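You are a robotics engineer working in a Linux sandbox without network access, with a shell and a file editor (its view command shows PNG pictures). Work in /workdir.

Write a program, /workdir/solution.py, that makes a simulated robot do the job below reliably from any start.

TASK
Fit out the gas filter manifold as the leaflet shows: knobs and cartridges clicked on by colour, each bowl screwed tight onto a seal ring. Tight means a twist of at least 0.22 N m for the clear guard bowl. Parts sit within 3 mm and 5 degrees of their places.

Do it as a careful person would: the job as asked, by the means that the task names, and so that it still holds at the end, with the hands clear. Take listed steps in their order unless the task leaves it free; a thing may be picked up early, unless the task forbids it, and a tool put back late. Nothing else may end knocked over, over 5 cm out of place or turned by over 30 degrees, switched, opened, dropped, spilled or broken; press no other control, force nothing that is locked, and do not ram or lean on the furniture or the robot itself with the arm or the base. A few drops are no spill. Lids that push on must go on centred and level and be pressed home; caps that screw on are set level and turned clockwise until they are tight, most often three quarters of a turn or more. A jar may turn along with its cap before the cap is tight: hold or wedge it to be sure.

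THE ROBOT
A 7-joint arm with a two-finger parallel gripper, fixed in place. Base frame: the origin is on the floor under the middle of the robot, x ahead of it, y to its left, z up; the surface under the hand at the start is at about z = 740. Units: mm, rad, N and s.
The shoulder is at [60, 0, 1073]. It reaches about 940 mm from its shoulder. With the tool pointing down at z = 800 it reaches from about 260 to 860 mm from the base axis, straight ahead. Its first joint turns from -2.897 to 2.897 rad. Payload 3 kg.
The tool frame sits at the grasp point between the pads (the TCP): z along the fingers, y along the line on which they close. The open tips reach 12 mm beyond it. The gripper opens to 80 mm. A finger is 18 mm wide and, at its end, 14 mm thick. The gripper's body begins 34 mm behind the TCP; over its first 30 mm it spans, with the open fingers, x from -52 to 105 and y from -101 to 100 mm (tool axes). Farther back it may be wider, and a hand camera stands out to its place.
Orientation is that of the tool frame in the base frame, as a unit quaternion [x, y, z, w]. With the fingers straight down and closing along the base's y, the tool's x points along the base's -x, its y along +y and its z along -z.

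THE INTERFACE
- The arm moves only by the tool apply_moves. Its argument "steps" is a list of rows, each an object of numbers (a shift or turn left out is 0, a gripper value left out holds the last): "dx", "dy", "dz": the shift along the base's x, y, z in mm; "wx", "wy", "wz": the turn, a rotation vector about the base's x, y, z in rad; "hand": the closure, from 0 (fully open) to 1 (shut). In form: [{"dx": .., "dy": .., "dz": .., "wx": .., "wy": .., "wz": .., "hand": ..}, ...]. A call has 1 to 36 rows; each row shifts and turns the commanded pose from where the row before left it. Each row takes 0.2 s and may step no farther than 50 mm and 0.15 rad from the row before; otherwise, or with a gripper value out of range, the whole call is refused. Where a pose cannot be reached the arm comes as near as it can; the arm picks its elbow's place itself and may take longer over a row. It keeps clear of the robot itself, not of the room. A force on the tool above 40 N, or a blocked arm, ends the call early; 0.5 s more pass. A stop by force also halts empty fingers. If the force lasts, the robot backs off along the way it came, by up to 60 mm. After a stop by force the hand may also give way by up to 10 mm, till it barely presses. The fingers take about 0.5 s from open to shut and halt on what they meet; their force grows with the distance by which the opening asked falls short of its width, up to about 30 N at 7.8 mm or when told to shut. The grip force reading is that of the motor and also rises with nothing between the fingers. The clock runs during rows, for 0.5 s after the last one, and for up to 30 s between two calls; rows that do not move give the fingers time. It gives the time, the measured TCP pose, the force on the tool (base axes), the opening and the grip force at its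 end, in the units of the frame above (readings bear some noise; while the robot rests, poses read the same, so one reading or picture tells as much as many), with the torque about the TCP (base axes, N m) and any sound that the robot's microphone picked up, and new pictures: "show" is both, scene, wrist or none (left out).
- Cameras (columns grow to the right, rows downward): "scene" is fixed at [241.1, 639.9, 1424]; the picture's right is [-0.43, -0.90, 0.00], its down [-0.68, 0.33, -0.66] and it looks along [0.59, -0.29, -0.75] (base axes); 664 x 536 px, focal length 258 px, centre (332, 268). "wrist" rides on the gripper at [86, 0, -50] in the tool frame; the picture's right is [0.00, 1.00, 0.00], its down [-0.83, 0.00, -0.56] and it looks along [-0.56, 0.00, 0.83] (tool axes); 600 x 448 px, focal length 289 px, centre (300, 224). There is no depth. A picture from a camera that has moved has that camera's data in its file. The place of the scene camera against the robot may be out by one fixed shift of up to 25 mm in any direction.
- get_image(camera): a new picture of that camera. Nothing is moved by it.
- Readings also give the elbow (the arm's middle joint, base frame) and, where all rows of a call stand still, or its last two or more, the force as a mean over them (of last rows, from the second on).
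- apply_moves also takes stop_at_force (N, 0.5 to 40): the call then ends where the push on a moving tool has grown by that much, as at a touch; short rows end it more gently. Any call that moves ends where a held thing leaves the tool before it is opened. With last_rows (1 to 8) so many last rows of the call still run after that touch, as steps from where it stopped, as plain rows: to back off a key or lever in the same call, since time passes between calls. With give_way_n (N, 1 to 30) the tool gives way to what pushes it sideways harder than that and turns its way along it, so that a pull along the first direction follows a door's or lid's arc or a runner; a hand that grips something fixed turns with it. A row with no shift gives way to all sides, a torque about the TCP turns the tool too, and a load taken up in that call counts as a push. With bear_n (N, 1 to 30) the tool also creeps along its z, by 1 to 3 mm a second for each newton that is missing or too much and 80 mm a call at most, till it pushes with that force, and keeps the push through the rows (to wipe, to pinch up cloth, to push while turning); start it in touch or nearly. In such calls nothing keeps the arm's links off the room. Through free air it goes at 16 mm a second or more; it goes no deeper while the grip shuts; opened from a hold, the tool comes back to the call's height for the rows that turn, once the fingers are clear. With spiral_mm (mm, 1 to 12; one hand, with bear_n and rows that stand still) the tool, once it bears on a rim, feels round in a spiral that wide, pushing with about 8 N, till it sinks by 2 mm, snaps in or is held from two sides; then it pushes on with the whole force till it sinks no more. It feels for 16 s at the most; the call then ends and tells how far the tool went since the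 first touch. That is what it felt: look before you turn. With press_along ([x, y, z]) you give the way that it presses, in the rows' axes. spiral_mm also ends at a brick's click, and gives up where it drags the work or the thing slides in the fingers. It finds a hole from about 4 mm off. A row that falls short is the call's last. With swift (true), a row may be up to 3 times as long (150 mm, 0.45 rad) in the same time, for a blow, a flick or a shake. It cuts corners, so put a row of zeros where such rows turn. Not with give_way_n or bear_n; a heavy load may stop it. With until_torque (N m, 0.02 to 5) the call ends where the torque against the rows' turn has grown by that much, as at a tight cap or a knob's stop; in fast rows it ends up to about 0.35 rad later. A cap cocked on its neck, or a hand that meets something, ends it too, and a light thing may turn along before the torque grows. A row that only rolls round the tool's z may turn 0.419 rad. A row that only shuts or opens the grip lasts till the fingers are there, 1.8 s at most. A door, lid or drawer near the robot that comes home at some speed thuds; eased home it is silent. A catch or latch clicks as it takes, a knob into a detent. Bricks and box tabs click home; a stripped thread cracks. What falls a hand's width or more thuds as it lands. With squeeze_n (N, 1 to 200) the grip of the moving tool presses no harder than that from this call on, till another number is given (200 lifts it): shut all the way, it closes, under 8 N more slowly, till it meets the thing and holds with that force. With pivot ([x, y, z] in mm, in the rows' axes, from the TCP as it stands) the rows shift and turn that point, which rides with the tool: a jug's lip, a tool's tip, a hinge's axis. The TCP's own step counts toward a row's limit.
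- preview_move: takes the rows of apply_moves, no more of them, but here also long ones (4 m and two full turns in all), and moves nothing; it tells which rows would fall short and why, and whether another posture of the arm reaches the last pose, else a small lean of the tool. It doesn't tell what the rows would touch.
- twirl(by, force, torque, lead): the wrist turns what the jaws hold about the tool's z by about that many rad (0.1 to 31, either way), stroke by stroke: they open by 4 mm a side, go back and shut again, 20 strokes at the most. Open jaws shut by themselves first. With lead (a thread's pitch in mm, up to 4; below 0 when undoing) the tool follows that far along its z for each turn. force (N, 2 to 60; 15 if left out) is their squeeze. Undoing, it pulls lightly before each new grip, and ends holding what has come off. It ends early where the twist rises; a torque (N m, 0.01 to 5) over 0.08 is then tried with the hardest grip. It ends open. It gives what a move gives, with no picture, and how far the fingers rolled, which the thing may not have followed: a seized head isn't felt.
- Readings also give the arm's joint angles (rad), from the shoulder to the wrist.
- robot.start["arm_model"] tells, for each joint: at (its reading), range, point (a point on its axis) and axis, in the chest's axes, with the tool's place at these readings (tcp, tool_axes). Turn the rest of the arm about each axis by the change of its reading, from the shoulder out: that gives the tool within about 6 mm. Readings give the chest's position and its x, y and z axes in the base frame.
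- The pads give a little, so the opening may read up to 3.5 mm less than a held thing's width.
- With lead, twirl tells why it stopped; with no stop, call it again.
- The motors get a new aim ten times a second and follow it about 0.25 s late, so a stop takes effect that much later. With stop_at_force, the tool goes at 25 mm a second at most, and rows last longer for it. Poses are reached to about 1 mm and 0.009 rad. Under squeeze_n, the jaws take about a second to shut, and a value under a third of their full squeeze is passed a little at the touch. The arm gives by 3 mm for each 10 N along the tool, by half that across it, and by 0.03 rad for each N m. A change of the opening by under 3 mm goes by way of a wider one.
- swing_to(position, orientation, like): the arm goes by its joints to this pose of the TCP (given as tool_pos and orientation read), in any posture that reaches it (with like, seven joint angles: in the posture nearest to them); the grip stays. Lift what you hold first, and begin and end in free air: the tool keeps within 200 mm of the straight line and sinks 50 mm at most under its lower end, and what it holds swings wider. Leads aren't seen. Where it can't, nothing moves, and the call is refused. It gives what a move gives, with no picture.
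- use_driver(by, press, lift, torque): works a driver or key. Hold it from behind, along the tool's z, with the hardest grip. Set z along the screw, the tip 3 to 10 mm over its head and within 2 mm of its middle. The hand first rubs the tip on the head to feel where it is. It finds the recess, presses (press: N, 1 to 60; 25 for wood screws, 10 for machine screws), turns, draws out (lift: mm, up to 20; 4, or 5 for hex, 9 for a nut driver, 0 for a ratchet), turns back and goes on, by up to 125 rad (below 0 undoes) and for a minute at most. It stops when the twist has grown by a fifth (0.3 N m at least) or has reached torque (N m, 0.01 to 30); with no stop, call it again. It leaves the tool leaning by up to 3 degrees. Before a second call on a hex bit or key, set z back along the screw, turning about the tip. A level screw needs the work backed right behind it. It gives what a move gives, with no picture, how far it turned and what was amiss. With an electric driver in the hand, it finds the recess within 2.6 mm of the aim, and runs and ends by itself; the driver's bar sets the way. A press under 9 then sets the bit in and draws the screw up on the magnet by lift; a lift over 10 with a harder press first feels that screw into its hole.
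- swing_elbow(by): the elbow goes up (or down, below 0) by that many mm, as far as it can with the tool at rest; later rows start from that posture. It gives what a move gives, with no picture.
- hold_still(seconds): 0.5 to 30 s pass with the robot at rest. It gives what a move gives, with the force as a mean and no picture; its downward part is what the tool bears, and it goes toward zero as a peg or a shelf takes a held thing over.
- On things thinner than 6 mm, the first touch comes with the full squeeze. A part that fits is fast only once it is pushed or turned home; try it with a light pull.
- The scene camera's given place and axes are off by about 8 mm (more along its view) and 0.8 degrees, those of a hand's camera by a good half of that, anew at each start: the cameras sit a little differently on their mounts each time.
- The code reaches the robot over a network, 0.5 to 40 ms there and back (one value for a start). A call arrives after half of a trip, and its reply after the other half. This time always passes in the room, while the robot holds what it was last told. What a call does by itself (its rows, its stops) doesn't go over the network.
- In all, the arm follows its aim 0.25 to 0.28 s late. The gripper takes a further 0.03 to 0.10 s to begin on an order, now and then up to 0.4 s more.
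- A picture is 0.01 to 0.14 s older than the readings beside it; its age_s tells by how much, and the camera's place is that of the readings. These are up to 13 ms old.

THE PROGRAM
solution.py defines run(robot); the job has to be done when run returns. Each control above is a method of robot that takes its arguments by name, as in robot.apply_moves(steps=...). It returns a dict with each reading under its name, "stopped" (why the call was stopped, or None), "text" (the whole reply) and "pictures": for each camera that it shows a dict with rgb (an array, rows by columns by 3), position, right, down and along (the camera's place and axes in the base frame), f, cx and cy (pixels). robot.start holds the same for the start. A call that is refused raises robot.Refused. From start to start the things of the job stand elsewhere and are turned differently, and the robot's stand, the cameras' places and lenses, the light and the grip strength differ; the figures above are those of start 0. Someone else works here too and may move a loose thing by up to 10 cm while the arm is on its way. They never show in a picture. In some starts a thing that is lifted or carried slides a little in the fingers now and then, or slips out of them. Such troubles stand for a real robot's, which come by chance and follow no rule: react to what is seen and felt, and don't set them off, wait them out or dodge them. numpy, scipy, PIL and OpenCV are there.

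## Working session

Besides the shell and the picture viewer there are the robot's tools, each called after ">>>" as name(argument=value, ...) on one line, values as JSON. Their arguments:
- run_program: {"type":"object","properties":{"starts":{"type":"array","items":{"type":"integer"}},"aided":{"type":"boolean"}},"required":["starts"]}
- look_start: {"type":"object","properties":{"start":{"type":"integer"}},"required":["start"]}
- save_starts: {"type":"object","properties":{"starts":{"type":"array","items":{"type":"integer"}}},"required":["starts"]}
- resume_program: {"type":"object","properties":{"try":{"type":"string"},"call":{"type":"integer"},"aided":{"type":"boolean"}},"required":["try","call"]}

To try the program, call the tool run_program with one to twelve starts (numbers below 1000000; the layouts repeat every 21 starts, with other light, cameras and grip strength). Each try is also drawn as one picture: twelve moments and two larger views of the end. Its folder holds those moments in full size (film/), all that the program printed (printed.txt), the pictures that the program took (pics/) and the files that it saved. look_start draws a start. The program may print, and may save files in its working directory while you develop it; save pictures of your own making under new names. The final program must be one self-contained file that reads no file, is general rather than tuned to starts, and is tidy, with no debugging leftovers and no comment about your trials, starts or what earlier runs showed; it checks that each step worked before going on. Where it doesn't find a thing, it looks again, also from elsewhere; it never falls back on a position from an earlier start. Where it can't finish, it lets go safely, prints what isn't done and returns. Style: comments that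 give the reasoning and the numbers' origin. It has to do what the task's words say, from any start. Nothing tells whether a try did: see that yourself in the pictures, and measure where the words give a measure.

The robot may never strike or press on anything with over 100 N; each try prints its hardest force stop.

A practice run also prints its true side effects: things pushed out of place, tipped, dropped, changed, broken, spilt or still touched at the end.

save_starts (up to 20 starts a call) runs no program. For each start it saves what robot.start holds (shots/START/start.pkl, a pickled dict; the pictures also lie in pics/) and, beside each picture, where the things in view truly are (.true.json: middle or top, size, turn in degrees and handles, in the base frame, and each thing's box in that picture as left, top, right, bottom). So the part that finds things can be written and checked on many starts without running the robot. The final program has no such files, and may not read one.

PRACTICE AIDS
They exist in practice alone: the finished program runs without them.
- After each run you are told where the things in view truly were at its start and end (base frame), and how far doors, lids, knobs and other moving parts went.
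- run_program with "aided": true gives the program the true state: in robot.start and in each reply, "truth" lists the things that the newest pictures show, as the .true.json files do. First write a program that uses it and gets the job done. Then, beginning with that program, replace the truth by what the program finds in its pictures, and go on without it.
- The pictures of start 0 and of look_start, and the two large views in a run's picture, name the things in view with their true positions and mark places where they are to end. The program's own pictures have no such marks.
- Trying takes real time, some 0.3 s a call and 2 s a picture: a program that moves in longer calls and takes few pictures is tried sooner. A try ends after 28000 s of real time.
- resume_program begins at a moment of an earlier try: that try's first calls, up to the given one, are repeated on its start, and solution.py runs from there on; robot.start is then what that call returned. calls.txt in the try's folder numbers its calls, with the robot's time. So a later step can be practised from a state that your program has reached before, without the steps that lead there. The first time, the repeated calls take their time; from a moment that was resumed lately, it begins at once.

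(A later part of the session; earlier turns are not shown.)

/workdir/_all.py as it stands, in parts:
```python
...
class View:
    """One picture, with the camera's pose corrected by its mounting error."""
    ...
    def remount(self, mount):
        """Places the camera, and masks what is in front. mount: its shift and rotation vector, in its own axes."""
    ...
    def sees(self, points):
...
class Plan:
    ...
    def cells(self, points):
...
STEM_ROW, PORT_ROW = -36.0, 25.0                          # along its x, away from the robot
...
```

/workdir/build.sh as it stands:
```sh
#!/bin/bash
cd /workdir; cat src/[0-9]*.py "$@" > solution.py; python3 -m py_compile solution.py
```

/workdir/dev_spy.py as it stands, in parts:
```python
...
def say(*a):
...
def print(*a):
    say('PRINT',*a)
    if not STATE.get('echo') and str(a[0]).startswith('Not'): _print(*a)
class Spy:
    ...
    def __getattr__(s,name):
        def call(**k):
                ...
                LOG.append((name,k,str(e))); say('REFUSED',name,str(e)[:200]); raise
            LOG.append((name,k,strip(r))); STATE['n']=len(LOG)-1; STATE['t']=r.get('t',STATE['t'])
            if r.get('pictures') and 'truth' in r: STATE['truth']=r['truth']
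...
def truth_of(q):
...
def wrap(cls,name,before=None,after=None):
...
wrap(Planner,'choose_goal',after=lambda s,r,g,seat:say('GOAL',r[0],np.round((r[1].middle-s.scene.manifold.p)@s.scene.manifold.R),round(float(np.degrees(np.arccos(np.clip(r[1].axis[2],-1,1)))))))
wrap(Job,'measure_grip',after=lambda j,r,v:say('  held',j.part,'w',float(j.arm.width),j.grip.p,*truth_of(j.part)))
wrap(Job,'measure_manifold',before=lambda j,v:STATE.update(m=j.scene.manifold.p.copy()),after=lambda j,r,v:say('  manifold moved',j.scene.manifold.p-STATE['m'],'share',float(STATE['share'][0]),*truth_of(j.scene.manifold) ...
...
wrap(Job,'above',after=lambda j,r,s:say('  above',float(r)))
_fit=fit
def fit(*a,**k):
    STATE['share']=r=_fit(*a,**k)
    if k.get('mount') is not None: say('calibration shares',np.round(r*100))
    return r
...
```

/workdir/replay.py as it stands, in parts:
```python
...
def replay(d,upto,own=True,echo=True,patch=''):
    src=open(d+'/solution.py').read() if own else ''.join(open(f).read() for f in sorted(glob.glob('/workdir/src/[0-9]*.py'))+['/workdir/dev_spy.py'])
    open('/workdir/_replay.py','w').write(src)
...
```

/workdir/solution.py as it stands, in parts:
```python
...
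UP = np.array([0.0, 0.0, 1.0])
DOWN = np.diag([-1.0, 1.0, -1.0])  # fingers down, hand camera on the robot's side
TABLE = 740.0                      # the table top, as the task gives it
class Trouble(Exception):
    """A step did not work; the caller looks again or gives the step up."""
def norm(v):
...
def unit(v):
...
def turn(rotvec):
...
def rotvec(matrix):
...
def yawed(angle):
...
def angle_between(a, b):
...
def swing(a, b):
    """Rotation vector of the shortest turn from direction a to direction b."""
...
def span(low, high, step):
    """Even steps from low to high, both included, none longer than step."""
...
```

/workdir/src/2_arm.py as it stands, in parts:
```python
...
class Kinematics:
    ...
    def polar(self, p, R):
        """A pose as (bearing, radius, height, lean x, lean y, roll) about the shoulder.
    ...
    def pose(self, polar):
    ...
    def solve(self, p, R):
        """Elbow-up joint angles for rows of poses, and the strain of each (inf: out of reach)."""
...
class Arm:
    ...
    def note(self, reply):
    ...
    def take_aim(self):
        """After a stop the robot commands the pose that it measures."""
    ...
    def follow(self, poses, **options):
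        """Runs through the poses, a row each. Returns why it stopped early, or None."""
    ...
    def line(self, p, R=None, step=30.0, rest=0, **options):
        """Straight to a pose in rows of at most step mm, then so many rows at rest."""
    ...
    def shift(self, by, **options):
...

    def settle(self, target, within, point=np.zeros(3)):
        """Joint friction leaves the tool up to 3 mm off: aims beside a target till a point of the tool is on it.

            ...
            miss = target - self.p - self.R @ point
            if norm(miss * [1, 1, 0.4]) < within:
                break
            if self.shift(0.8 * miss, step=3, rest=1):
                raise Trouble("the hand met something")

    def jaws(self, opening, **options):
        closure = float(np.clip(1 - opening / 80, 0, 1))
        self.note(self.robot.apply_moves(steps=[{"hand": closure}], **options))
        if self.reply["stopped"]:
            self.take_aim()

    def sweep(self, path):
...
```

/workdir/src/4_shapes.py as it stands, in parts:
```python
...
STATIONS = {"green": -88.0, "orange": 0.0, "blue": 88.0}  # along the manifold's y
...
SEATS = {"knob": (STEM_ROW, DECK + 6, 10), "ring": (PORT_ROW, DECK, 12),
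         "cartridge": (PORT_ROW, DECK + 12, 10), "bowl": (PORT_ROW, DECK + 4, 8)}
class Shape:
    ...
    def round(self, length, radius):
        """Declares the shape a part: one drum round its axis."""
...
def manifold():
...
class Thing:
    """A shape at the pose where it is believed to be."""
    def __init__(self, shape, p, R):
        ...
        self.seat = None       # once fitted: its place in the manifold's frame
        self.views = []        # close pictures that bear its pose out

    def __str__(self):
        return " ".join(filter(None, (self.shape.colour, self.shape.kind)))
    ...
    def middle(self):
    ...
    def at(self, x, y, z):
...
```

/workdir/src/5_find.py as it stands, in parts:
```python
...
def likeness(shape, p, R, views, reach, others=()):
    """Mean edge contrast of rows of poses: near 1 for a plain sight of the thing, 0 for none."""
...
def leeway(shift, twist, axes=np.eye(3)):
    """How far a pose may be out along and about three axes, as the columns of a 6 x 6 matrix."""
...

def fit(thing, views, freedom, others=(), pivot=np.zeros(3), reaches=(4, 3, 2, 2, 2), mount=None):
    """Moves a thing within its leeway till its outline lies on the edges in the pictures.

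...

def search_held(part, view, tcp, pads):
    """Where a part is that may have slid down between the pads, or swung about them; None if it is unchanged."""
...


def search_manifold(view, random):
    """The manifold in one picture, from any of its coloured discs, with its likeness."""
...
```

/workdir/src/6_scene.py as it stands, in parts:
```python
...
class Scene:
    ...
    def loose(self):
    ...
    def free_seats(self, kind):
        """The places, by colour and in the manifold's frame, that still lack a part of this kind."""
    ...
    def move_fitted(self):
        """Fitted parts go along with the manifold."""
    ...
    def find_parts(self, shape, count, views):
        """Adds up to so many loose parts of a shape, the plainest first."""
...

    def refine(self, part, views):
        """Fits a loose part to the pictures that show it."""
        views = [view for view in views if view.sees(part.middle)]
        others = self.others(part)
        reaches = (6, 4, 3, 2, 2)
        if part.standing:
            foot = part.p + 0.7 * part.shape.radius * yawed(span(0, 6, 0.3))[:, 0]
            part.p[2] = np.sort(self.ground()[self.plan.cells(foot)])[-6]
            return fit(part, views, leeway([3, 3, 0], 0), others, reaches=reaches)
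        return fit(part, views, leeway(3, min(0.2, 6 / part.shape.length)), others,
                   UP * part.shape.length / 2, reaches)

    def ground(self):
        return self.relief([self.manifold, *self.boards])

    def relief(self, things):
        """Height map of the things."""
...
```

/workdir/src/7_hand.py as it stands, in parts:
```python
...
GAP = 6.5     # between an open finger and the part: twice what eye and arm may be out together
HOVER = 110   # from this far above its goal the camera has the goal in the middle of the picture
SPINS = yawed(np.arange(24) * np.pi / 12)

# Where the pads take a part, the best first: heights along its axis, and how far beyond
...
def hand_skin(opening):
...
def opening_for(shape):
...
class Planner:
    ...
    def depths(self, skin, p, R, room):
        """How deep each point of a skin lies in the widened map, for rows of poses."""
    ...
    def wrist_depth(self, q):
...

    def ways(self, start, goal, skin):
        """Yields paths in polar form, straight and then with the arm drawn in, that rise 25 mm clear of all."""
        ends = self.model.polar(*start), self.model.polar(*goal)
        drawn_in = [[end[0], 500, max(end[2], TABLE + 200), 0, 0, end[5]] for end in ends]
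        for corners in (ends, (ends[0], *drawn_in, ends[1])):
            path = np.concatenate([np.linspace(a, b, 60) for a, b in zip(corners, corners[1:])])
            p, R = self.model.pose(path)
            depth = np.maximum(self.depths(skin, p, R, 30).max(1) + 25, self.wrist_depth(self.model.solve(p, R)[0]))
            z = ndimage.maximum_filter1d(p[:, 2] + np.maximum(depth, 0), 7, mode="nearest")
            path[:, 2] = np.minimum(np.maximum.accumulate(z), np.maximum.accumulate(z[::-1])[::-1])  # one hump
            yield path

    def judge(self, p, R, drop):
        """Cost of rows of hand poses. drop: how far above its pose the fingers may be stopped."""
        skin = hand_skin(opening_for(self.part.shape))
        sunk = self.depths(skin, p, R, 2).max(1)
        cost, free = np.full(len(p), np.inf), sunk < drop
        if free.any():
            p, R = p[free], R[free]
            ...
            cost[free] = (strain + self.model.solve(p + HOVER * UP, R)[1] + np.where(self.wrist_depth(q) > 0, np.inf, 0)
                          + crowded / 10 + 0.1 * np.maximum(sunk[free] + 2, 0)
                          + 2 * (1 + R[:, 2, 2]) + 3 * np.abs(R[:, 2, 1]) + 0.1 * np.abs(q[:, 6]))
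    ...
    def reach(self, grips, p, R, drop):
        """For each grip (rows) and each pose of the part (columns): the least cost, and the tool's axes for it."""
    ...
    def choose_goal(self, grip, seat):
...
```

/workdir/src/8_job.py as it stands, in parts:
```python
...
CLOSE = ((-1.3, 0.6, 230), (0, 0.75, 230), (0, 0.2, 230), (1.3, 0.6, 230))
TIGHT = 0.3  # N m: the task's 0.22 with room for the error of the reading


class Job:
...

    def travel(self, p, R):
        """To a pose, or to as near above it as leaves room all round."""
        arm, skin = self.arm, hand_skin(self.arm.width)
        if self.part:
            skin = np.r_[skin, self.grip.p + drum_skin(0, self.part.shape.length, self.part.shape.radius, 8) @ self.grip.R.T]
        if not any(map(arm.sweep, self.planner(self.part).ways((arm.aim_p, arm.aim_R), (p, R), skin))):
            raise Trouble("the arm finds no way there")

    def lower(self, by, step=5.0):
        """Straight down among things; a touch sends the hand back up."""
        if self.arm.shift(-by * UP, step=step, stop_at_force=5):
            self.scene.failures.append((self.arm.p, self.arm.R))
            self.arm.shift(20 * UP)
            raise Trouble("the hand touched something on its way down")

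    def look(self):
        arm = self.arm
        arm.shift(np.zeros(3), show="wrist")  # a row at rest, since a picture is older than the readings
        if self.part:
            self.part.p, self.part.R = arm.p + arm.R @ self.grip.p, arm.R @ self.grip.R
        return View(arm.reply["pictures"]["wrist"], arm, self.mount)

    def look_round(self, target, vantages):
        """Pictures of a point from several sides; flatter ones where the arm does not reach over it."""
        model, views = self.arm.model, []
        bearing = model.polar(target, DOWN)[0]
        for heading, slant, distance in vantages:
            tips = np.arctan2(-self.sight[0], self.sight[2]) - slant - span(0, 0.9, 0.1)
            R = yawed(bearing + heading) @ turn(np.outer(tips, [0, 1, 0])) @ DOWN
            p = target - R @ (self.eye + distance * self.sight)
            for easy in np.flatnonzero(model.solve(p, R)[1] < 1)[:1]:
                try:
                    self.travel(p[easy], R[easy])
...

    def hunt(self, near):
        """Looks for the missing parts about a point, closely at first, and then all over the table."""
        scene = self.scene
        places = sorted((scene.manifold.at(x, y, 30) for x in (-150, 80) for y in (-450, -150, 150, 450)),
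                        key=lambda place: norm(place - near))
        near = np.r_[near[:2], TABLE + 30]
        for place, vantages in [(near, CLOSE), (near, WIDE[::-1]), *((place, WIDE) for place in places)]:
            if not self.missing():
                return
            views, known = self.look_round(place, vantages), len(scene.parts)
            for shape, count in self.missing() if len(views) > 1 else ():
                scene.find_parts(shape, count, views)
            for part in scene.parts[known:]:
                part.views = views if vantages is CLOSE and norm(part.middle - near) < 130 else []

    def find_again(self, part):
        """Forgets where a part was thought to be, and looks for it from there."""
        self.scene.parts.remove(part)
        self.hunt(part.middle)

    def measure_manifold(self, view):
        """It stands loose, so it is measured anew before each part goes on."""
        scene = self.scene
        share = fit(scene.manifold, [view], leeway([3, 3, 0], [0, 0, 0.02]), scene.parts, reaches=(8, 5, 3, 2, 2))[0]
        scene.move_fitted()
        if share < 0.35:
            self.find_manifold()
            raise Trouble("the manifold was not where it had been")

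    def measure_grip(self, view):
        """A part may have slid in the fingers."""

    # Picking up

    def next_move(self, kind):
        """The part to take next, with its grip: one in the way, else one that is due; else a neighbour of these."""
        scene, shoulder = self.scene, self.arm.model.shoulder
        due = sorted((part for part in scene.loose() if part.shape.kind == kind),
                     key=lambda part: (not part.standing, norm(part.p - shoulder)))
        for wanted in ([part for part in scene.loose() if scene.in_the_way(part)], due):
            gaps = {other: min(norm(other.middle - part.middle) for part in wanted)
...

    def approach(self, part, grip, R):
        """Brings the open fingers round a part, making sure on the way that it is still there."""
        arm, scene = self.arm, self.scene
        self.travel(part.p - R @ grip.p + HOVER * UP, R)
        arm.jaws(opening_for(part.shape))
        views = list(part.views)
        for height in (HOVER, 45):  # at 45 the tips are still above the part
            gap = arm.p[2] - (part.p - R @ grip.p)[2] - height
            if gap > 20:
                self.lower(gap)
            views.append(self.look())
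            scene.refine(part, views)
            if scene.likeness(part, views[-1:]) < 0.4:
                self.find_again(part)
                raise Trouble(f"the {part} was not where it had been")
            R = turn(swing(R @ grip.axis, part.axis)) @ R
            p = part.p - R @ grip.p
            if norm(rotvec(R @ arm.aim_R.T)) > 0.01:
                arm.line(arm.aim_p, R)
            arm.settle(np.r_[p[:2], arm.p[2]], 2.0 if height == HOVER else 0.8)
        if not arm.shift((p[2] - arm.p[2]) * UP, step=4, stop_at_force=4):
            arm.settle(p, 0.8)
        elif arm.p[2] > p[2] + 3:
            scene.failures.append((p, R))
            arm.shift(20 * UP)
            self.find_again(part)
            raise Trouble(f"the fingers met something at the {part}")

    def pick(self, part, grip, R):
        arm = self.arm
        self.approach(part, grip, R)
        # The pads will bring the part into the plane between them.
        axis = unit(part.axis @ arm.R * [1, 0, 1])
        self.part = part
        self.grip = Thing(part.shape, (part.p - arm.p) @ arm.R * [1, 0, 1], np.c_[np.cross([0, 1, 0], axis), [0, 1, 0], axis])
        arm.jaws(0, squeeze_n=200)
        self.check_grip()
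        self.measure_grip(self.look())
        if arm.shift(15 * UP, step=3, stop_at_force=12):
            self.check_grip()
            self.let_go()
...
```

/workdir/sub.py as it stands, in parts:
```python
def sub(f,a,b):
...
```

```bash
cd /workdir && python3 - <<'E'
from sub import *
between('src/5_find.py','def search_held(','def search_manifold(','''def search_slide(part, view, pads):
    """How far a held part has slid down between the pads. One picture tells that to about 2 mm; less counts as 0."""
    shifts = np.outer(span(-4, 24, 0.5), unit(pads * pads[2] - UP))
    score = likeness(part.shape, part.p + shifts, np.tile(part.R, (len(shifts), 1, 1)), [view], 1.5) - 0.004 * norm(shifts)
    return shifts[score.argmax()] * (score.max() > max(0.35, score[norm(shifts) < 1.6].max() + 0.05))


''')
sub('src/2_arm.py','''            if norm(miss * [1, 1, 0.4]) < within:
                break
            if self.shift(0.8 * miss, step=3, rest=1):
                raise Trouble("the hand met something")
''','''            if norm(miss * [1, 1, 0.4]) < within or self.shift(0.8 * miss, step=3, rest=1, stop_at_force=8):
                return
''')
sub('src/2_arm.py','''    def jaws(self, opening, **options):
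        closure = float(np.clip(1 - opening / 80, 0, 1))
        self.note(self.robot.apply_moves(steps=[{"hand": closure}], **options))
        if self.reply["stopped"]:
            self.take_aim()
''','''    def jaws(self, opening):
        self.note(self.robot.apply_moves(steps=[{"hand": float(np.clip(1 - opening / 80, 0, 1))}]))
        if self.reply["stopped"]:
            self.take_aim()

    def twirl(self, by, **options):
        """Turns what the jaws hold along a thread. Returns how far, and why it stopped."""
        self.note(self.robot.twirl(by=float(by), **options))
        self.take_aim()
        return abs(self.reply.get("fingers rolled", 0)), self.reply["stopped"] or ""
''')
sub('src/7_hand.py','''HOVER = 110   # from this far above its goal the camera has the goal in the middle of the picture
''','''HOVER = 110   # from this far above its goal the camera has the goal in the middle of the picture
CRUISE = TABLE + 160  # over the tallest thing that may have been moved: a bowl on the manifold, at 149
''')
between('src/7_hand.py','    def ways(self','    def judge(','''    def ways(self, start, goal, skin):
        """Yields paths in polar form that rise 25 mm clear of all: straight, then with the arm drawn in.

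        They keep to the cruising height as well; only where the arm does not reach so high is that given up.
        """
        ends = self.model.polar(*start), self.model.polar(*goal)
        drawn_in = [[end[0], 500, max(end[2], TABLE + 200), 0, 0, end[5]] for end in ends]
        for floor in (CRUISE, TABLE):
            for corners in (ends, (ends[0], *drawn_in, ends[1])):
                path = np.concatenate([np.linspace(a, b, 60) for a, b in zip(corners, corners[1:])])
                p, R = self.model.pose(path)
                rise = np.max([self.depths(skin, p, R, 30).max(1) + 25, self.wrist_depth(self.model.solve(p, R)[0]),
                               floor - p[:, 2] - (R[:, 2] @ skin.T).min(1)], 0)
                z = ndimage.maximum_filter1d(p[:, 2] + np.maximum(rise, 0), 7, mode="nearest")
                path[:, 2] = np.minimum(np.maximum.accumulate(z), np.maximum.accumulate(z[::-1])[::-1])  # one hump
                yield path

''')
sub('src/7_hand.py','0.1 * np.maximum(sunk[free] + 2, 0)','0.1 * np.maximum(sunk[free] + 2 - max(drop, 0), 0)')
between('src/6_scene.py','    def refine(self','    def ground(self)','''    def refine(self, part, views):
        """Fits a loose part to the pictures that show it. One that stands takes the height of its support."""
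        shape, others = part.shape, self.others(part)
        views = [view for view in views if view.sees(part.middle)]
        if not part.standing:
            fit(part, views, leeway(3, min(0.2, 6 / shape.length)), others, UP * shape.length / 2)
            return
        foot = part.p + (shape.radius - 3) * yawed(span(0, 6, 0.3))[:, 0]
        support = np.sort(self.ground()[self.plan.cells(foot)])[-6]  # the highest level under a quarter of its rim
        if abs(part.p[2] - support) > 4:  # it may hang on a stem, a nipple or a thread
            fit(part, views, leeway(3, 0), others)
        if abs(part.p[2] - support) <= 4:
            part.p[2] = support
        fit(part, views, leeway([3, 3, 0], 0), others)

''')
sub('src/5_find.py','reaches=(4, 3, 2, 2, 2), mount=None','reaches=(6, 4, 3, 2, 2), mount=None')
sub('src/4_shapes.py','''        self.views = []        # close pictures that bear its pose out
''','''        self.views = []        # close pictures that bear its pose out
        self.misses = 0        # tries in a row at its seat that failed
''')
between('src/8_job.py','    def travel(self','    def look_round(','''    def travel(self, p, R):
        """To a pose, or to as near above it as leaves room all round."""
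        arm, skin = self.arm, hand_skin(self.arm.width)
        if self.part:
            skin = np.r_[skin, self.grip.skin(8)]
        if not any(map(arm.sweep, self.planner(self.part).ways((arm.aim_p, arm.aim_R), (p, R), skin))):
            raise Trouble("the arm finds no way there")

    def lower(self, by):
        """Straight down among things. A touch sends the hand back up, to see what has changed."""
        arm = self.arm
        if by > 0 and arm.shift(-by * UP, step=5, stop_at_force=5):
            self.check_grip()
            self.scene.failures.append((arm.p, arm.R))
            arm.shift(20 * UP, step=5)
            self.hunt(arm.p)
            raise Trouble("the hand touched something on its way down")

    def look(self):
        """A picture from the hand. It also shows whether a held part has slid."""
        arm, part, grip = self.arm, self.part, self.grip
        arm.shift(np.zeros(3), show="wrist")  # a row at rest, since a picture is older than the readings
        view = View(arm.reply["pictures"]["wrist"], arm, self.mount)
        if part:
            part.p, part.R = arm.p + arm.R @ grip.p, arm.R @ grip.R
            slide = search_slide(part, view, arm.R[:, 1])
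            part.p, grip.p = part.p + slide, grip.p + slide @ arm.R
            view.in_front.append(part.skin(8))
            view.remount(self.mount)
        return view

''')
between('src/8_job.py','    def hunt(self','    # Picking up','''    def hunt(self, near):
        """Checks the loose parts about a point and looks for missing ones: there first, then all over the table."""
        scene, near = self.scene, np.r_[near[:2], TABLE + 30]
        places = sorted((scene.manifold.at(x, y, 30) for x in (-150, 80) for y in (-450, -150, 150, 450)),
                        key=lambda place: norm(place - near))
        for place, vantages in [(near, CLOSE), (near, WIDE[::-1]), *((place, WIDE) for place in places)]:
            views = self.look_round(place, vantages)
            if len(views) < 2:
                continue
            for part in scene.loose():
                seeing = [view for view in views if view.sees(part.middle)]
                nearby = part is not self.part and len(seeing) > 1 and norm(part.middle - place) < 220
                if nearby and scene.likeness(part, seeing) < 0.35:
                    scene.parts.remove(part)
            known = len(scene.parts)
            for shape, count in self.missing():
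                scene.find_parts(shape, count, views)
            for part in scene.parts[known:]:
                part.views = views if vantages is CLOSE and norm(part.middle - near) < 130 else []
            if not self.missing():
                return

    def find_again(self, part):
        """Forgets where a part was thought to be, and looks for it from there."""
        self.scene.parts.remove(part)
        self.hunt(part.middle)

    def measure_manifold(self, views):
        """It stands loose, so it is measured anew before and after each part goes on."""
        scene, stand = self.scene, self.scene.manifold
        fits = []
        for reaches in ((3, 2, 2), (10, 7, 5, 3, 2, 2)):  # the wide search alone may take shadows for edges
            moved = Thing(stand.shape, stand.p, stand.R)
            share = fit(moved, views, leeway([3, 3, 0], [0, 0, 0.02]), scene.others(self.part), reaches=reaches)[-1]
            fits.append((share, moved))
        share, moved = max(fits, key=lambda pair: pair[0])
        if share < 0.35:
            self.find_manifold()
            raise Trouble("the manifold was not where it had been")
        scene.manifold = moved
        scene.move_fitted()

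''')
between('src/8_job.py','    def approach(self',None,'''    def approach(self, part, grip, R):
        """Brings the open fingers round a part, making sure on the way that it is still there."""
        arm, scene = self.arm, self.scene
        self.travel(part.p - R @ grip.p + HOVER * UP, R)
        arm.jaws(opening_for(part.shape))
        views = list(part.views)
        for last in (False, True):
            views.append(self.look())
            scene.refine(part, views)
            if scene.likeness(part, views[-1:]) < 0.4:
                self.find_again(part)
                raise Trouble(f"the {part} was not where it had been")
            R = turn(swing(R @ grip.axis, part.axis)) @ R
            p = part.p - R @ grip.p
            arm.align(R)
            arm.settle(np.r_[p[:2], arm.p[2]], 0.8 if last else 2.0)
            if not last:
                self.lower(arm.p[2] - p[2] - 45)  # at 45 the tips are still above the part
        if not arm.shift((p[2] - arm.p[2]) * UP, step=4, stop_at_force=4):
            arm.settle(p, 0.8)
        elif arm.p[2] > p[2] + 3:
            scene.failures.append((p, R))
            arm.shift(20 * UP, step=5)
            self.find_again(part)
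            raise Trouble(f"the fingers met something at the {part}")

    def pick(self, part, grip, R):
        arm = self.arm
        self.approach(part, grip, R)
        # The pads will bring the part into the plane between them.
        axis = unit(part.axis @ arm.R * [1, 0, 1])
        axes = np.c_[np.cross([0, 1, 0], axis), [0, 1, 0], axis]
        self.part, self.grip = part, Thing(part.shape, (part.p - arm.p) @ arm.R * [1, 0, 1], axes)
        arm.jaws(0)
        self.check_grip()
        if arm.shift(15 * UP, step=3, stop_at_force=12):
            self.check_grip()
            self.let_go()
            self.find_again(part)
            raise Trouble(f"the {part} is caught")

    def check_grip(self):
        """The opening reads up to 3.5 mm less than the width held, and a bowl is 5 thinner than its collar."""
        part = self.part
        if part and not -10 < self.arm.width - 2 * part.shape.radius < 2.5:
            self.let_go()
            self.find_again(part)
            raise Trouble(f"the {part} is not in the fingers")

    def let_go(self):
        arm, part = self.arm, self.part
        part.p, part.R, part.views = arm.p + arm.R @ self.grip.p, arm.R @ self.grip.R, []
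        self.part = self.grip = None
        arm.jaws(opening_for(part.shape))

    # Putting down

    def put(self, kind):
        """Takes the held part to its seat, or else to a free spot from where the next grip can."""
        arm, part, grip = self.arm, self.part, self.grip
        seat = self.seat_for(part, kind) if part.standing and part.misses < 2 else None
        name, goal, R = self.planner(part).choose_goal(grip, seat)
        goal, entry = (seat, SEATS[kind][2]) if name == "seat" else (goal, 0)
        self.travel(goal.p - R @ grip.p + (entry + 35) * UP, R)
        views = []
        for last in (False, True):
            self.check_grip()
            views.append(self.look())
            if goal is seat:
                self.measure_manifold(views)
                seat.p = self.scene.manifold.at(*seat.seat)
            if not last:
                arm.settle(np.r_[goal.p[:2], part.p[2]], 1.5, grip.p)
                self.lower(part.p[2] - goal.p[2] - entry - 14)
        if goal is seat:
            arm.settle(seat.p + (entry + 5) * UP, 0.45, grip.p)
            self.seat_part(seat)
        else:
            self.set_down(name)

    def set_down(self, name):
        arm, part = self.arm, self.part
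        arm.shift(-22 * UP, step=1.2, stop_at_force=2.5)
        self.check_grip()
        self.let_go()
        part.standing = name == "stand"
        if part.standing:
            part.p, part.R = np.r_[part.middle[:2], TABLE], np.eye(3)
        arm.shift(45 * UP, step=8)
        if part.misses > 1:  # it may be the wrong way up
            self.find_again(part)

    # Fitting

    def above(self, seat):
        """How far the held part still is from its seat."""
        return (self.arm.p + self.arm.R @ self.grip.p - seat.p)[2]

    def press(self, seat, force, step=1.0):
        """Down till the part bears with that force, or would be home: the arm gives 0.3 mm for each newton."""
        self.arm.shift(-(self.above(seat) + 0.3 * force + 4) * UP, step=step, stop_at_force=force)
        self.check_grip()
        return self.arm.heard

    def feel(self):
        """From a rim, feels round for the hole."""
        self.arm.shift(np.zeros(3), bear_n=9, spiral_mm=4, press_along=[0, 0, -1])
        self.arm.take_aim()
        self.check_grip()
        return self.arm.heard

    def click_on(self, seat):
        """A knob snaps at 2 N and a cartridge at 10. Unheard, a part is tried with a light pull."""
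        force = {"knob": 6, "cartridge": 15}[seat.shape.kind]
        if "snap" in self.press(seat, force, 0.8) or "snap" in self.feel() or "snap" in self.press(seat, force, 0.8):
            return True
        return self.above(seat) < 3 and bool(self.arm.shift(6 * UP, step=0.3, stop_at_force=3.5)) and self.above(seat) < 4

    def work_on(self, seat):
        """A ring has 0.6 mm of play, and swings in the pads where it catches: it is worked on in small circles."""
        arm, entry = self.arm, SEATS["ring"][2]
        rows = np.arange(32)
        for radius in (1.5, 2.2, 2.8):
            top = arm.aim_p + (entry + 3 - self.above(seat)) * UP
            helix = top + yawed(rows * np.pi / 4)[:, 0] * radius - np.outer(rows * 0.35, UP)
            arm.line(top, step=3)
            if not arm.follow([(p, arm.aim_R) for p in helix], stop_at_force=16):
                arm.line(np.r_[top[:2], arm.aim_p[2]])
            self.press(seat, 7)
            if self.above(seat) < 4.2:  # the tips stop it 2 mm short; caught on one side, it stays at 6
                return True
        return False

    def set_on(self, seat):
        """A bowl comes to rest on its thread 6 mm short of home, but on top of the boss at 8."""
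        self.press(seat, 4)
        if self.above(seat) > THREAD + 1.2:
            self.feel()
        return self.above(seat) < THREAD + 4

    def seat_part(self, seat):
        arm, part = self.arm, self.part
        kind = part.shape.kind
        if not {"ring": self.work_on, "bowl": self.set_on}.get(kind, self.click_on)(seat):
            part.misses += 1
            arm.shift(20 * UP, step=3, stop_at_force=15)
            raise Trouble(f"the {part} did not go onto its seat")
        self.let_go()
        if kind == "bowl":
            self.screw(part, seat)
        part.seat = seat.seat
        self.scene.move_fitted()
        arm.shift(50 * UP, step=8)
        self.check_seat(part)

    def screw(self, part, seat):
        """Turns a bowl that rests on its thread till it is tight. The hand takes it anew, square on the thread's axis."""
        arm = self.arm
        grip = Thing(part.shape, 110 * UP, DOWN)
        part.p, part.R = seat.p + THREAD * UP, seat.R
        if angle_between(arm.R[:, 2], -UP) > 0.05 or arm.p[2] < part.at(0, 0, 100)[2]:
            R = self.planner(part).reach([grip], part.p[None], part.R[None], 0)[1][0, 0]
            arm.shift(45 * UP, step=8)
            self.travel(part.at(0, 0, 155), R)
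            self.measure_manifold([self.look()])
            part.p = self.scene.manifold.at(*seat.seat) + THREAD * UP
            arm.settle(np.r_[part.p[:2], arm.p[2]], 0.8)
            self.lower(arm.p[2] - part.at(0, 0, 110)[2])
        arm.settle(part.at(0, 0, 110), 0.4)
        turned = 0
        for _ in range(4):
            rolled, why = arm.twirl(12, force=25, torque=TIGHT, lead=PITCH)
            turned += rolled
            if "torque" in why and turned * PITCH / (2 * np.pi) > THREAD - 1.5:
                return
        arm.twirl(-min(turned + 2, 31), force=25, lead=-PITCH)  # it is cocked, or the thread has not taken
        arm.jaws(opening_for(part.shape))
        arm.shift(45 * UP, step=8)
        self.find_again(part)
        raise Trouble(f"the {part} did not come tight on its ring")

    def check_seat(self, part):
        """A part that has been let go must show at its seat, within the task's 3 mm."""
        view = self.look()
        self.measure_manifold([view])
        others = [other for other in self.scene.others(part) if not other.seat or other.seat[:2] != part.seat[:2]]
        seen, tilt = Thing(part.shape, part.p, part.R), 0.15 * (part.shape.kind == "ring")
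        share = fit(seen, [view], leeway([0.3, 0.3, 4], [tilt, tilt, 0]), others, UP * part.shape.length / 2)[0]
        if share < 0.2 or seen.middle[2] - part.middle[2] > 3:
            self.find_again(part)
            raise Trouble(f"the {part} does not sit right")

    # The whole

    def fit_all(self, kind):
        """Takes up parts and puts them down till every seat of one kind is filled."""
        for _ in range(24):  # a part may take three moves, and its neighbours some more
            if not self.scene.free_seats(kind):
                return
            try:
                self.check_grip()
                if not self.part:
                    if self.missing():
                        self.hunt(self.scene.manifold.p)
                    move = self.next_move(kind)
                    if not move:
                        continue
                    self.pick(*move)
                self.put(kind)
            except Trouble as trouble:
                print(f"Trying again: {trouble}.")
        if self.scene.free_seats(kind):
            raise Trouble(f"the tries at the {kind}s are used up")

    def give_up(self):
        """Puts down what the hand holds: on a free spot if there is one, else where it is."""
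        if self.part:
            self.part.standing, self.part.misses = False, 0
            try:
                self.put(None)
            except Trouble:
                if self.part:
                    self.arm.shift(-max(self.arm.p[2] - TABLE, 0) * UP, step=3, stop_at_force=3)
                    self.let_go()
        for kind in SEATS:
            for colour in self.scene.free_seats(kind) if self.scene else STATIONS:
                print(f"Not done: the {kind} at the {colour} station.")

    def run(self):
        arm = self.arm
        try:
            arm.line(np.r_[arm.p[:2], max(arm.p[2], TABLE + 300)])
            self.survey()
            for kind in SEATS:
                self.fit_all(kind)
            print("Done: all knobs, rings, cartridges and bowls are fitted.")
        except Trouble as trouble:
            print(f"Giving up: {trouble}.")
            self.give_up()
        arm.shift(60 * UP, step=10)


def run(robot):
    Job(robot).run()
''')
sub('src/8_job.py','''TIGHT = 0.3  # N m: the task's 0.22 with room for the error of the reading
''','''TIGHT = 0.3  # N m: the task's 0.22 with room for the error of the reading
THREAD, PITCH = 6.0, 2.0  # how far a bowl screws down till it meets its ring, and how far in one turn
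''')
sub('src/2_arm.py','''    def settle(self''','''    def align(self, R):
        if norm(rotvec(R @ self.aim_R.T)) > 0.01:
            self.line(self.aim_p, R)

    def settle(self''')
# dev logging
between('dev_spy.py',"wrap(Job,'measure_grip'","_fit=fit",'''_slide=search_slide
def search_slide(q,v,pads):
    r=_slide(q,v,pads); say('  held',q,'w',float(STATE['w']),'slide',float(r[2]),*truth_of(q)); return r
wrap(Job,'measure_manifold',before=lambda j,v:STATE.update(m=j.scene.manifold.p.copy(),shares=[]),after=lambda j,r,v:say('  manifold moved',j.scene.manifold.p-STATE['m'],'share',np.round(np.array(STATE['shares'])*100),*truth_of(j.scene.manifold)[:2]))
wrap(Job,'seat_part',before=lambda j,s:say('  insert miss',j.arm.p+j.arm.R@j.grip.p-s.p-(SEATS[s.shape.kind][2]+5)*UP),after=lambda j,r,s:say('SEATED',Thing(s.shape,0,0),*STATE['last'],*truth_of(s)))
wrap(Job,'press',after=lambda j,r,s,*a:say('  above',float(j.above(s))))
wrap(Job,'feel',before=lambda j:say('FEEL'))
''')
sub('dev_spy.py',"""    STATE['share']=r=_fit(*a,**k)
""","""    z=a[0].p[2]; r=_fit(*a,**k)
    if len(r): STATE.setdefault('shares',[]).append(r[-1]); STATE['last']=('share',float(r[-1]),'dz',float(a[0].p[2]-z))
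""")
sub('dev_spy.py',"STATE['t']=r.get('t',STATE['t'])","STATE['t']=r.get('t',STATE['t']); STATE['w']=r.get('gripper_width',STATE.get('w'))")
sub('dev_spy.py',"str(a[0]).startswith('Not')","str(a[0]).startswith(('Giving','Done'))")
E
./build.sh dev_spy.py; grep -n "squeeze_n\|tool_for" solution.py
```

```text
(no output)
```

```bash
cd /workdir && python3 - <<'E'
from sub import *
sub('src/8_job.py','''            except Trouble as trouble:
                print(f"Trying again''','''            except (Trouble, self.robot.Refused) as trouble:
                print(f"Trying again''')
E
./build.sh dev_spy.py
```

```text
(no output)
```

>>> run_program(starts=[0,3,8,9,14,16,19,5], aided=true)

```text
start 0: the program ran to its end; ended at 1190 s after 546 calls; force stops 0; side effects: none; picture: runs/018_start0/film.png
truly, at the start (base frame, mm): black seal ring middle [533.0, 643.0, 760.0], turned -89.0 degrees; black seal ring middle [535.0, 569.0, 760.0], turned -89.0 degrees; black seal ring middle [537.0, 495.0, 760.0], turned -89.0 degrees; blue valve knob middle [567.0, -37.0, 758.0], turned -105.0 degrees; blue oil cartridge middle [702.0, -105.0, 787.0], turned -155.0 degrees; clear guard bowl middle [606.0, 707.0, 799.0], turned 143.0 degrees; orange valve knob middle [532.0, 24.0, 758.0], turned -90.0 degrees; orange water cartridge middle [647.0, -175.0, 787.0], turned -163.0 degrees; clear guard bowl middle [649.0, 627.0, 809.0], turned -49.0 degrees; green valve knob middle [552.0, -199.0, 748.0], turned -77.0 degrees; green oxygen cartridge middle [720.0, 2.0, 753.0], turned 84.0 degrees; clear guard bowl middle [599.0, 388.0, 786.0], turned 174.0 degrees; cartridge board middle [570.0, -50.0, 749.0], turned -90.0 degrees; filter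 manifold middle [610.0, 260.0, 764.0], turned -90.0 degrees
truly, at the end (base frame, mm): blue valve knob middle [574.0, 348.0, 781.0], turned -76.0 degrees; blue oil cartridge middle [636.0, 348.0, 826.0], turned -111.0 degrees; clear guard bowl middle [635.0, 260.0, 829.0], turned 45.0 degrees; orange valve knob middle [574.0, 260.0, 781.0], turned -60.0 degrees; orange water cartridge middle [635.0, 260.0, 826.0], turned -118.0 degrees; clear guard bowl middle [635.0, 172.0, 829.0], turned -35.0 degrees; green valve knob middle [574.0, 172.0, 781.0], turned -123.0 degrees; green oxygen cartridge middle [635.0, 172.0, 826.0], turned -158.0 degrees; clear guard bowl middle [635.0, 348.0, 829.0], turned -34.0 degrees; filter manifold middle [610.0, 260.0, 764.0], turned -90.0 degrees; bowl board middle [573.0, 570.0, 751.0], turned -89.0 degrees; gas filter leaflet middle [885.0, 63.0, 873.0], turned -100.0 degrees; teal t-shirt middle [1008.0, 441.0, 794.0]; white laundry tub middle [1010.0, 430.0, 777.0], turned -90.0 degrees
Done: all knobs, rings, cartridges and bowls are fitted.

start 3: the program ran to its end; ended at 938 s after 659 calls; force stops 0; side effects: gf knob1 on the floor; picture: runs/018_start3/film.png
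truly, at the start (base frame, mm): black seal ring middle [482.0, 544.0, 760.0], turned -90.0 degrees; black seal ring middle [482.0, 470.0, 760.0], turned -90.0 degrees; black seal ring middle [482.0, 396.0, 760.0], turned -90.0 degrees; blue valve knob middle [486.0, -128.0, 758.0], turned 77.0 degrees; blue oil cartridge middle [628.0, -112.0, 787.0], turned 97.0 degrees; clear guard bowl middle [658.0, 547.0, 799.0], turned -5.0 degrees; orange valve knob middle [425.0, -88.0, 754.0], turned 155.0 degrees; orange water cartridge middle [545.0, -182.0, 797.0], turned -73.0 degrees; clear guard bowl middle [683.0, 490.0, 761.0], turned -88.0 degrees; green valve knob middle [518.0, -291.0, 748.0], turned 167.0 degrees; green oxygen cartridge middle [569.0, -49.0, 797.0], turned 160.0 degrees; clear guard bowl middle [602.0, 408.0, 809.0], turned -94.0 degrees; filter manifold middle [560.0, 160.0, 764.0], turned -90.0 degrees; bowl board middle [520.0, 470.0, 751.0], turned -90.0 degrees
truly, at the end (base frame, mm): black seal ring middle [482.0, 544.0, 760.0], turned -90.0 degrees; black seal ring middle [482.0, 470.0, 760.0], turned -90.0 degrees; black seal ring middle [482.0, 396.0, 760.0], turned -90.0 degrees; blue valve knob middle [524.0, 248.0, 781.0], turned 41.0 degrees; blue oil cartridge middle [628.0, -112.0, 787.0], turned 97.0 degrees; clear guard bowl middle [658.0, 547.0, 799.0], turned -5.0 degrees; orange water cartridge middle [545.0, -182.0, 797.0], turned -73.0 degrees; clear guard bowl middle [683.0, 490.0, 761.0], turned -88.0 degrees; green valve knob middle [524.0, 72.0, 781.0], turned 60.0 degrees; green oxygen cartridge middle [569.0, -49.0, 797.0], turned 160.0 degrees; clear guard bowl middle [602.0, 408.0, 809.0], turned -94.0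 degrees; filter manifold middle [560.0, 160.0, 764.0], turned -90.0 degrees; bowl board middle [520.0, 470.0, 751.0], turned -90.0 degrees
Giving up: the tries at the knobs are used up.

start 8: the program ran to its end; ended at 1182 s after 528 calls; force stops 0; side effects: none; picture: runs/018_start8/film.png
truly, at the start (base frame, mm): black seal ring middle [45.0, 707.0, 760.0], turned -47.0 degrees; black seal ring middle [95.0, 653.0, 760.0], turned -47.0 degrees; black seal ring middle [146.0, 600.0, 760.0], turned -47.0 degrees; blue valve knob middle [530.0, 238.0, 758.0], turned 73.0 degrees; blue oil cartridge middle [621.0, 280.0, 797.0], turned 149.0 degrees; clear guard bowl middle [90.0, 783.0, 809.0], turned 43.0 degrees; orange valve knob middle [403.0, 267.0, 753.0], turned 151.0 degrees; orange water cartridge middle [691.0, 275.0, 787.0], turned -105.0 degrees; clear guard bowl middle [191.0, 795.0, 799.0], turned 145.0 degrees; green valve knob middle [595.0, 140.0, 748.0], turned -149.0 degrees; green oxygen cartridge middle [522.0, 474.0, 753.0], turned -39.0 degrees; clear guard bowl middle [194.0, 653.0, 809.0], turned 27.0 degrees; filter manifold middle [354.0, 509.0, 764.0], turned -45.0 degrees; cartridge board middle [544.0, 262.0, 749.0], turned -45.0 degrees; bowl board middle [123.0, 680.0, 751.0], turned -47.0 degrees
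truly, at the end (base frame, mm): blue valve knob middle [266.0, 546.0, 781.0], turned 117.0 degrees; blue oil cartridge middle [310.0, 589.0, 826.0], turned 180.0 degrees; clear guard bowl middle [372.0, 527.0, 829.0], turned 18.0 degrees; orange valve knob middle [328.0, 484.0, 781.0], turned -120.0 degrees; orange water cartridge middle [372.0, 527.0, 826.0], turned -75.0 degrees; clear guard bowl middle [310.0, 589.0, 829.0], turned 147.0 degrees; green valve knob middle [390.0, 421.0, 781.0], turned -59.0 degrees; clear guard bowl middle [434.0, 464.0, 829.0], turned -10.0 degrees; filter manifold middle [354.0, 509.0, 764.0], turned -45.0 degrees; bowl board middle [123.0, 680.0, 751.0], turned -47.0 degrees; teal t-shirt middle [507.0, 918.0, 794.0]; gas filter leaflet middle [720.0, 548.0, 873.0], turned -45.0 degrees; white laundry tub middle [516.0, 912.0, 777.0], turned -45.0 degrees
Done: all knobs, rings, cartridges and bowls are fitted.

start 9: the program ran to its end; ended at 792 s after 503 calls; force stops 0; side effects: gf bowl2 on the floor; picture: runs/018_start9/film.png
truly, at the start (base frame, mm): black seal ring middle [531.0, 604.0, 760.0], turned -90.0 degrees; black seal ring middle [531.0, 530.0, 760.0], turned -90.0 degrees; black seal ring middle [531.0, 456.0, 760.0], turned -90.0 degrees; blue valve knob middle [490.0, -122.0, 758.0], turned -92.0 degrees; blue oil cartridge middle [640.0, -98.0, 797.0], turned -3.0 degrees; clear guard bowl middle [674.0, 666.0, 799.0], turned 47.0 degrees; orange valve knob middle [474.0, -24.0, 753.0], turned 49.0 degrees; orange water cartridge middle [625.0, -234.0, 787.0], turned 137.0 degrees; clear guard bowl middle [685.0, 511.0, 799.0], turned 79.0 degrees; green valve knob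 middle [571.0, -236.0, 748.0], turned -66.0 degrees; green oxygen cartridge middle [648.0, -45.0, 797.0], turned -79.0 degrees; clear guard bowl middle [618.0, 488.0, 809.0], turned -96.0 degrees; filter manifold middle [610.0, 210.0, 764.0], turned -90.0 degrees; bowl board middle [569.0, 530.0, 751.0], turned -90.0 degrees
truly, at the end (base frame, mm): blue valve knob middle [574.0, 298.0, 781.0], turned -47.0 degrees; blue oil cartridge middle [640.0, -98.0, 797.0], turned -3.0 degrees; clear guard bowl middle [674.0, 666.0, 799.0], turned 47.0 degrees; orange water cartridge middle [625.0, -234.0, 787.0], turned 137.0 degrees; clear guard bowl middle [685.0, 511.0, 799.0], turned 79.0 degrees; green oxygen cartridge middle [648.0, -45.0, 797.0], turned -79.0 degrees; clear guard bowl middle [462.0, 27.0, 22.0], turned 64.0 degrees; teal t-shirt middle [1008.0, 391.0, 794.0]; white laundry tub middle [1010.0, 380.0, 777.0], turned -90.0 degrees; filter manifold middle [610.0, 210.0, 764.0], turned -90.0 degrees; gas filter leaflet middle [905.0, -18.0, 873.0], turned -79.0 degrees; bowl board middle [508.0, 202.0, 784.0], turned 154.0 degrees
Giving up: the tries at the rings are used up.

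start 14: the program ran to its end; ended at 991 s after 446 calls; force stops 0; side effects: none; picture: runs/018_start14/film.png
truly, at the start (base frame, mm): black seal ring middle [68.0, 666.0, 760.0], turned -44.0 degrees; black seal ring middle [121.0, 614.0, 760.0], turned -44.0 degrees; black seal ring middle [174.0, 562.0, 760.0], turned -44.0 degrees; blue valve knob middle [567.0, 195.0, 758.0], turned 107.0 degrees; blue oil cartridge middle [648.0, 311.0, 787.0], turned -13.0 degrees; clear guard bowl middle [158.0, 820.0, 799.0], turned 9.0 degrees; orange valve knob middle [478.0, 171.0, 748.0], turned -26.0 degrees; orange water cartridge middle [700.0, 174.0, 797.0], turned -60.0 degrees; clear guard bowl middle [230.0, 720.0, 799.0], turned -67.0 degrees; green valve knob middle [569.0, 107.0, 758.0], turned -155.0 degrees; green oxygen cartridge middle [535.0, 279.0, 797.0], turned -86.0 degrees; clear guard bowl middle [228.0, 609.0, 809.0], turned -172.0 degrees; filter manifold middle [389.0, 474.0, 764.0], turned -45.0 degrees; cartridge board middle [584.0, 204.0, 749.0], turned -47.0 degrees
truly, at the end (base frame, mm): blue valve knob middle [300.0, 510.0, 781.0], turned 137.0 degrees; blue oil cartridge middle [343.0, 553.0, 826.0], turned 18.0 degrees; clear guard bowl middle [343.0, 553.0, 829.0], turned 1.0 degrees; orange valve knob middle [363.0, 448.0, 781.0], turned -11.0 degrees; orange water cartridge middle [406.0, 492.0, 826.0], turned -16.0 degrees; clear guard bowl middle [406.0, 491.0, 829.0], turned -84.0 degrees; green valve knob middle [425.0, 386.0, 781.0], turned -125.0 degrees; clear guard bowl middle [468.0, 429.0, 829.0], turned 147.0 degrees; filter manifold middle [388.0, 474.0, 764.0], turned -45.0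 degrees; bowl board middle [147.0, 641.0, 751.0], turned -44.0 degrees; teal t-shirt middle [542.0, 883.0, 794.0]; white laundry tub middle [552.0, 877.0, 777.0], turned -45.0 degrees
Done: all knobs, rings, cartridges and bowls are fitted.

start 16: the program ran to its end; ended at 998 s after 423 calls; force stops 0; side effects: none; picture: runs/018_start16/film.png
truly, at the start (base frame, mm): black seal ring middle [508.0, 598.0, 760.0], turned -84.0 degrees; black seal ring middle [515.0, 524.0, 760.0], turned -84.0 degrees; black seal ring middle [523.0, 451.0, 760.0], turned -84.0 degrees; blue valve knob middle [549.0, -56.0, 758.0], turned 78.0 degrees; blue oil cartridge middle [708.0, -90.0, 787.0], turned 52.0 degrees; clear guard bowl middle [716.0, 557.0, 799.0], turned -157.0 degrees; orange valve knob middle [483.0, -2.0, 758.0], turned 131.0 degrees; orange water cartridge middle [688.0, -214.0, 787.0], turned -36.0 degrees; clear guard bowl middle [686.0, 490.0, 799.0], turned -172.0 degrees; green valve knob middle [520.0, -199.0, 758.0], turned 65.0 degrees; green oxygen cartridge middle [701.0, 5.0, 787.0], turned -103.0 degrees; clear guard bowl middle [607.0, 460.0, 809.0], turned -84.0 degrees; filter manifold middle [610.0, 210.0, 764.0], turned -90.0 degrees
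truly, at the end (base frame, mm): blue valve knob middle [575.0, 298.0, 781.0], turned 93.0 degrees; blue oil cartridge middle [636.0, 297.0, 826.0], turned 96.0 degrees; clear guard bowl middle [636.0, 297.0, 829.0], turned 73.0 degrees; orange valve knob middle [574.0, 210.0, 781.0], turned 146.0 degrees; orange water cartridge middle [635.0, 209.0, 826.0], turned -7.0 degrees; clear guard bowl middle [635.0, 209.0, 829.0], turned -150.0 degrees; green valve knob middle [573.0, 122.0, 781.0], turned 95.0 degrees; green oxygen cartridge middle [635.0, 121.0, 826.0], turned -88.0 degrees; clear guard bowl middle [634.0, 121.0, 829.0], turned -142.0 degrees; filter manifold middle [610.0, 209.0, 764.0], turned -90.0 degrees; bowl board middle [553.0, 528.0, 751.0], turned -84.0 degrees; teal t-shirt middle [1008.0, 391.0, 794.0]; white laundry tub middle [1010.0, 380.0, 777.0], turned -90.0 degrees
Done: all knobs, rings, cartridges and bowls are fitted.

start 19: the program ran to its end; ended at 1519 s after 761 calls; force stops 0; side effects: none; picture: runs/018_start19/film.png
truly, at the start (base frame, mm): black seal ring middle [-13.0, 759.0, 760.0], turned -44.0 degrees; black seal ring middle [40.0, 707.0, 760.0], turned -44.0 degrees; black seal ring middle [93.0, 655.0, 760.0], turned -44.0 degrees; blue valve knob middle [482.0, 312.0, 758.0], turned 10.0 degrees; blue oil cartridge middle [597.0, 361.0, 753.0], turned 133.0 degrees; clear guard bowl middle [146.0, 844.0, 799.0], turned -172.0 degrees; orange valve knob middle [394.0, 294.0, 758.0], turned -15.0 degrees; orange water cartridge middle [667.0, 231.0, 787.0], turned 46.0 degrees; clear guard bowl middle [90.0, 745.0, 809.0], turned 139.0 degrees; green valve knob middle [480.0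, 193.0, 758.0], turned 115.0 degrees; green oxygen cartridge middle [554.0, 433.0, 787.0], turned -123.0 degrees; clear guard bowl middle [250.0, 778.0, 761.0], turned -47.0 degrees; cartridge board middle [491.0, 270.0, 749.0], turned -50.0 degrees; filter manifold middle [318.0, 544.0, 764.0], turned -45.0 degrees
truly, at the end (base frame, mm): blue valve knob middle [230.0, 582.0, 781.0], turned 55.0 degrees; blue oil cartridge middle [273.0, 625.0, 826.0], turned -72.0 degrees; clear guard bowl middle [335.0, 562.0, 829.0], turned 173.0 degrees; orange valve knob middle [291.0, 519.0, 781.0], turned 14.0 degrees; orange water cartridge middle [335.0, 563.0, 826.0], turned 90.0 degrees; clear guard bowl middle [396.0, 499.0, 829.0], turned 82.0 degrees; green valve knob middle [353.0, 457.0, 781.0], turned 144.0 degrees; green oxygen cartridge middle [397.0, 500.0, 826.0], turned -109.0 degrees; clear guard bowl middle [273.0, 625.0, 829.0], turned 133.0 degrees; filter manifold middle [317.0, 545.0, 764.0], turned -46.0 degrees; bowl board middle [67.0, 734.0, 751.0], turned -44.0 degrees; teal t-shirt middle [472.0, 954.0, 794.0]; white laundry tub middle [481.0, 948.0, 777.0], turned -45.0 degrees
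Done: all knobs, rings, cartridges and bowls are fitted.

start 5: the program ran to its end; ended at 1712 s after 835 calls; force stops 0; side effects: none; picture: runs/018_start5/film.png
truly, at the start (base frame, mm): blue valve knob middle [488.0, 213.0, 758.0], turned -23.0 degrees; blue oil cartridge middle [641.0, 341.0, 787.0], turned -107.0 degrees; clear guard bowl middle [-12.0, 812.0, 761.0], turned -129.0 degrees; orange valve knob middle [429.0, 225.0, 748.0], turned 114.0 degrees; orange water cartridge middle [698.0, 310.0, 787.0], turned 11.0 degrees; clear guard bowl middle [179.0, 825.0, 799.0], turned 105.0 degrees; green valve knob middle [651.0, 123.0, 748.0], turned 132.0 degrees; green oxygen cartridge middle [582.0, 414.0, 753.0], turned 133.0 degrees; clear guard bowl middle [234.0, 747.0, 799.0], turned -108.0 degrees; cartridge board middle [526.0, 267.0, 749.0], turned -50.0 degrees
truly, at the end (base frame, mm): blue valve knob middle [265.0, 545.0, 781.0], turned 22.0 degrees; blue oil cartridge middle [308.0, 588.0, 825.0], turned -62.0 degrees; clear guard bowl middle [308.0, 588.0, 829.0], turned -115.0 degrees; orange valve knob middle [327.0, 483.0, 781.0], turned 128.0 degrees; orange water cartridge middle [371.0, 527.0, 826.0], turned 41.0 degrees; clear guard bowl middle [371.0, 526.0, 829.0], turned 104.0 degrees; green valve knob middle [390.0, 421.0, 781.0], turned 162.0 degrees; green oxygen cartridge middle [433.0, 464.0, 826.0], turned 25.0 degrees; clear guard bowl middle [433.0, 464.0, 829.0], turned -147.0 degrees; filter manifold middle [353.0, 508.0, 764.0], turned -45.0 degrees; bowl board middle [100.0, 671.0, 751.0], turned -44.0 degrees; gas filter leaflet middle [701.0, 596.0, 873.0], turned -56.0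 degrees; teal t-shirt middle [507.0, 918.0, 794.0]; white laundry tub middle [516.0, 912.0, 777.0], turned -45.0 degrees
truly, parts that move: white sample mailer front wall turns from 90 (shut) to 0 (open) degrees: 0 at the start, 0 to 0 on the way, 0 at the end; white sample mailer right front ear turns from 90 (shut) to 0 (open) degrees: -0 at the start, -0 to -0 on the way, -0 at the end; white sample mailer left front ear turns from 90 (shut) to 0 (open) degrees: -0 at the start, -0 to -0 on the way, -0 at the end
Done: all knobs, rings, cartridges and bowls are fitted.
```

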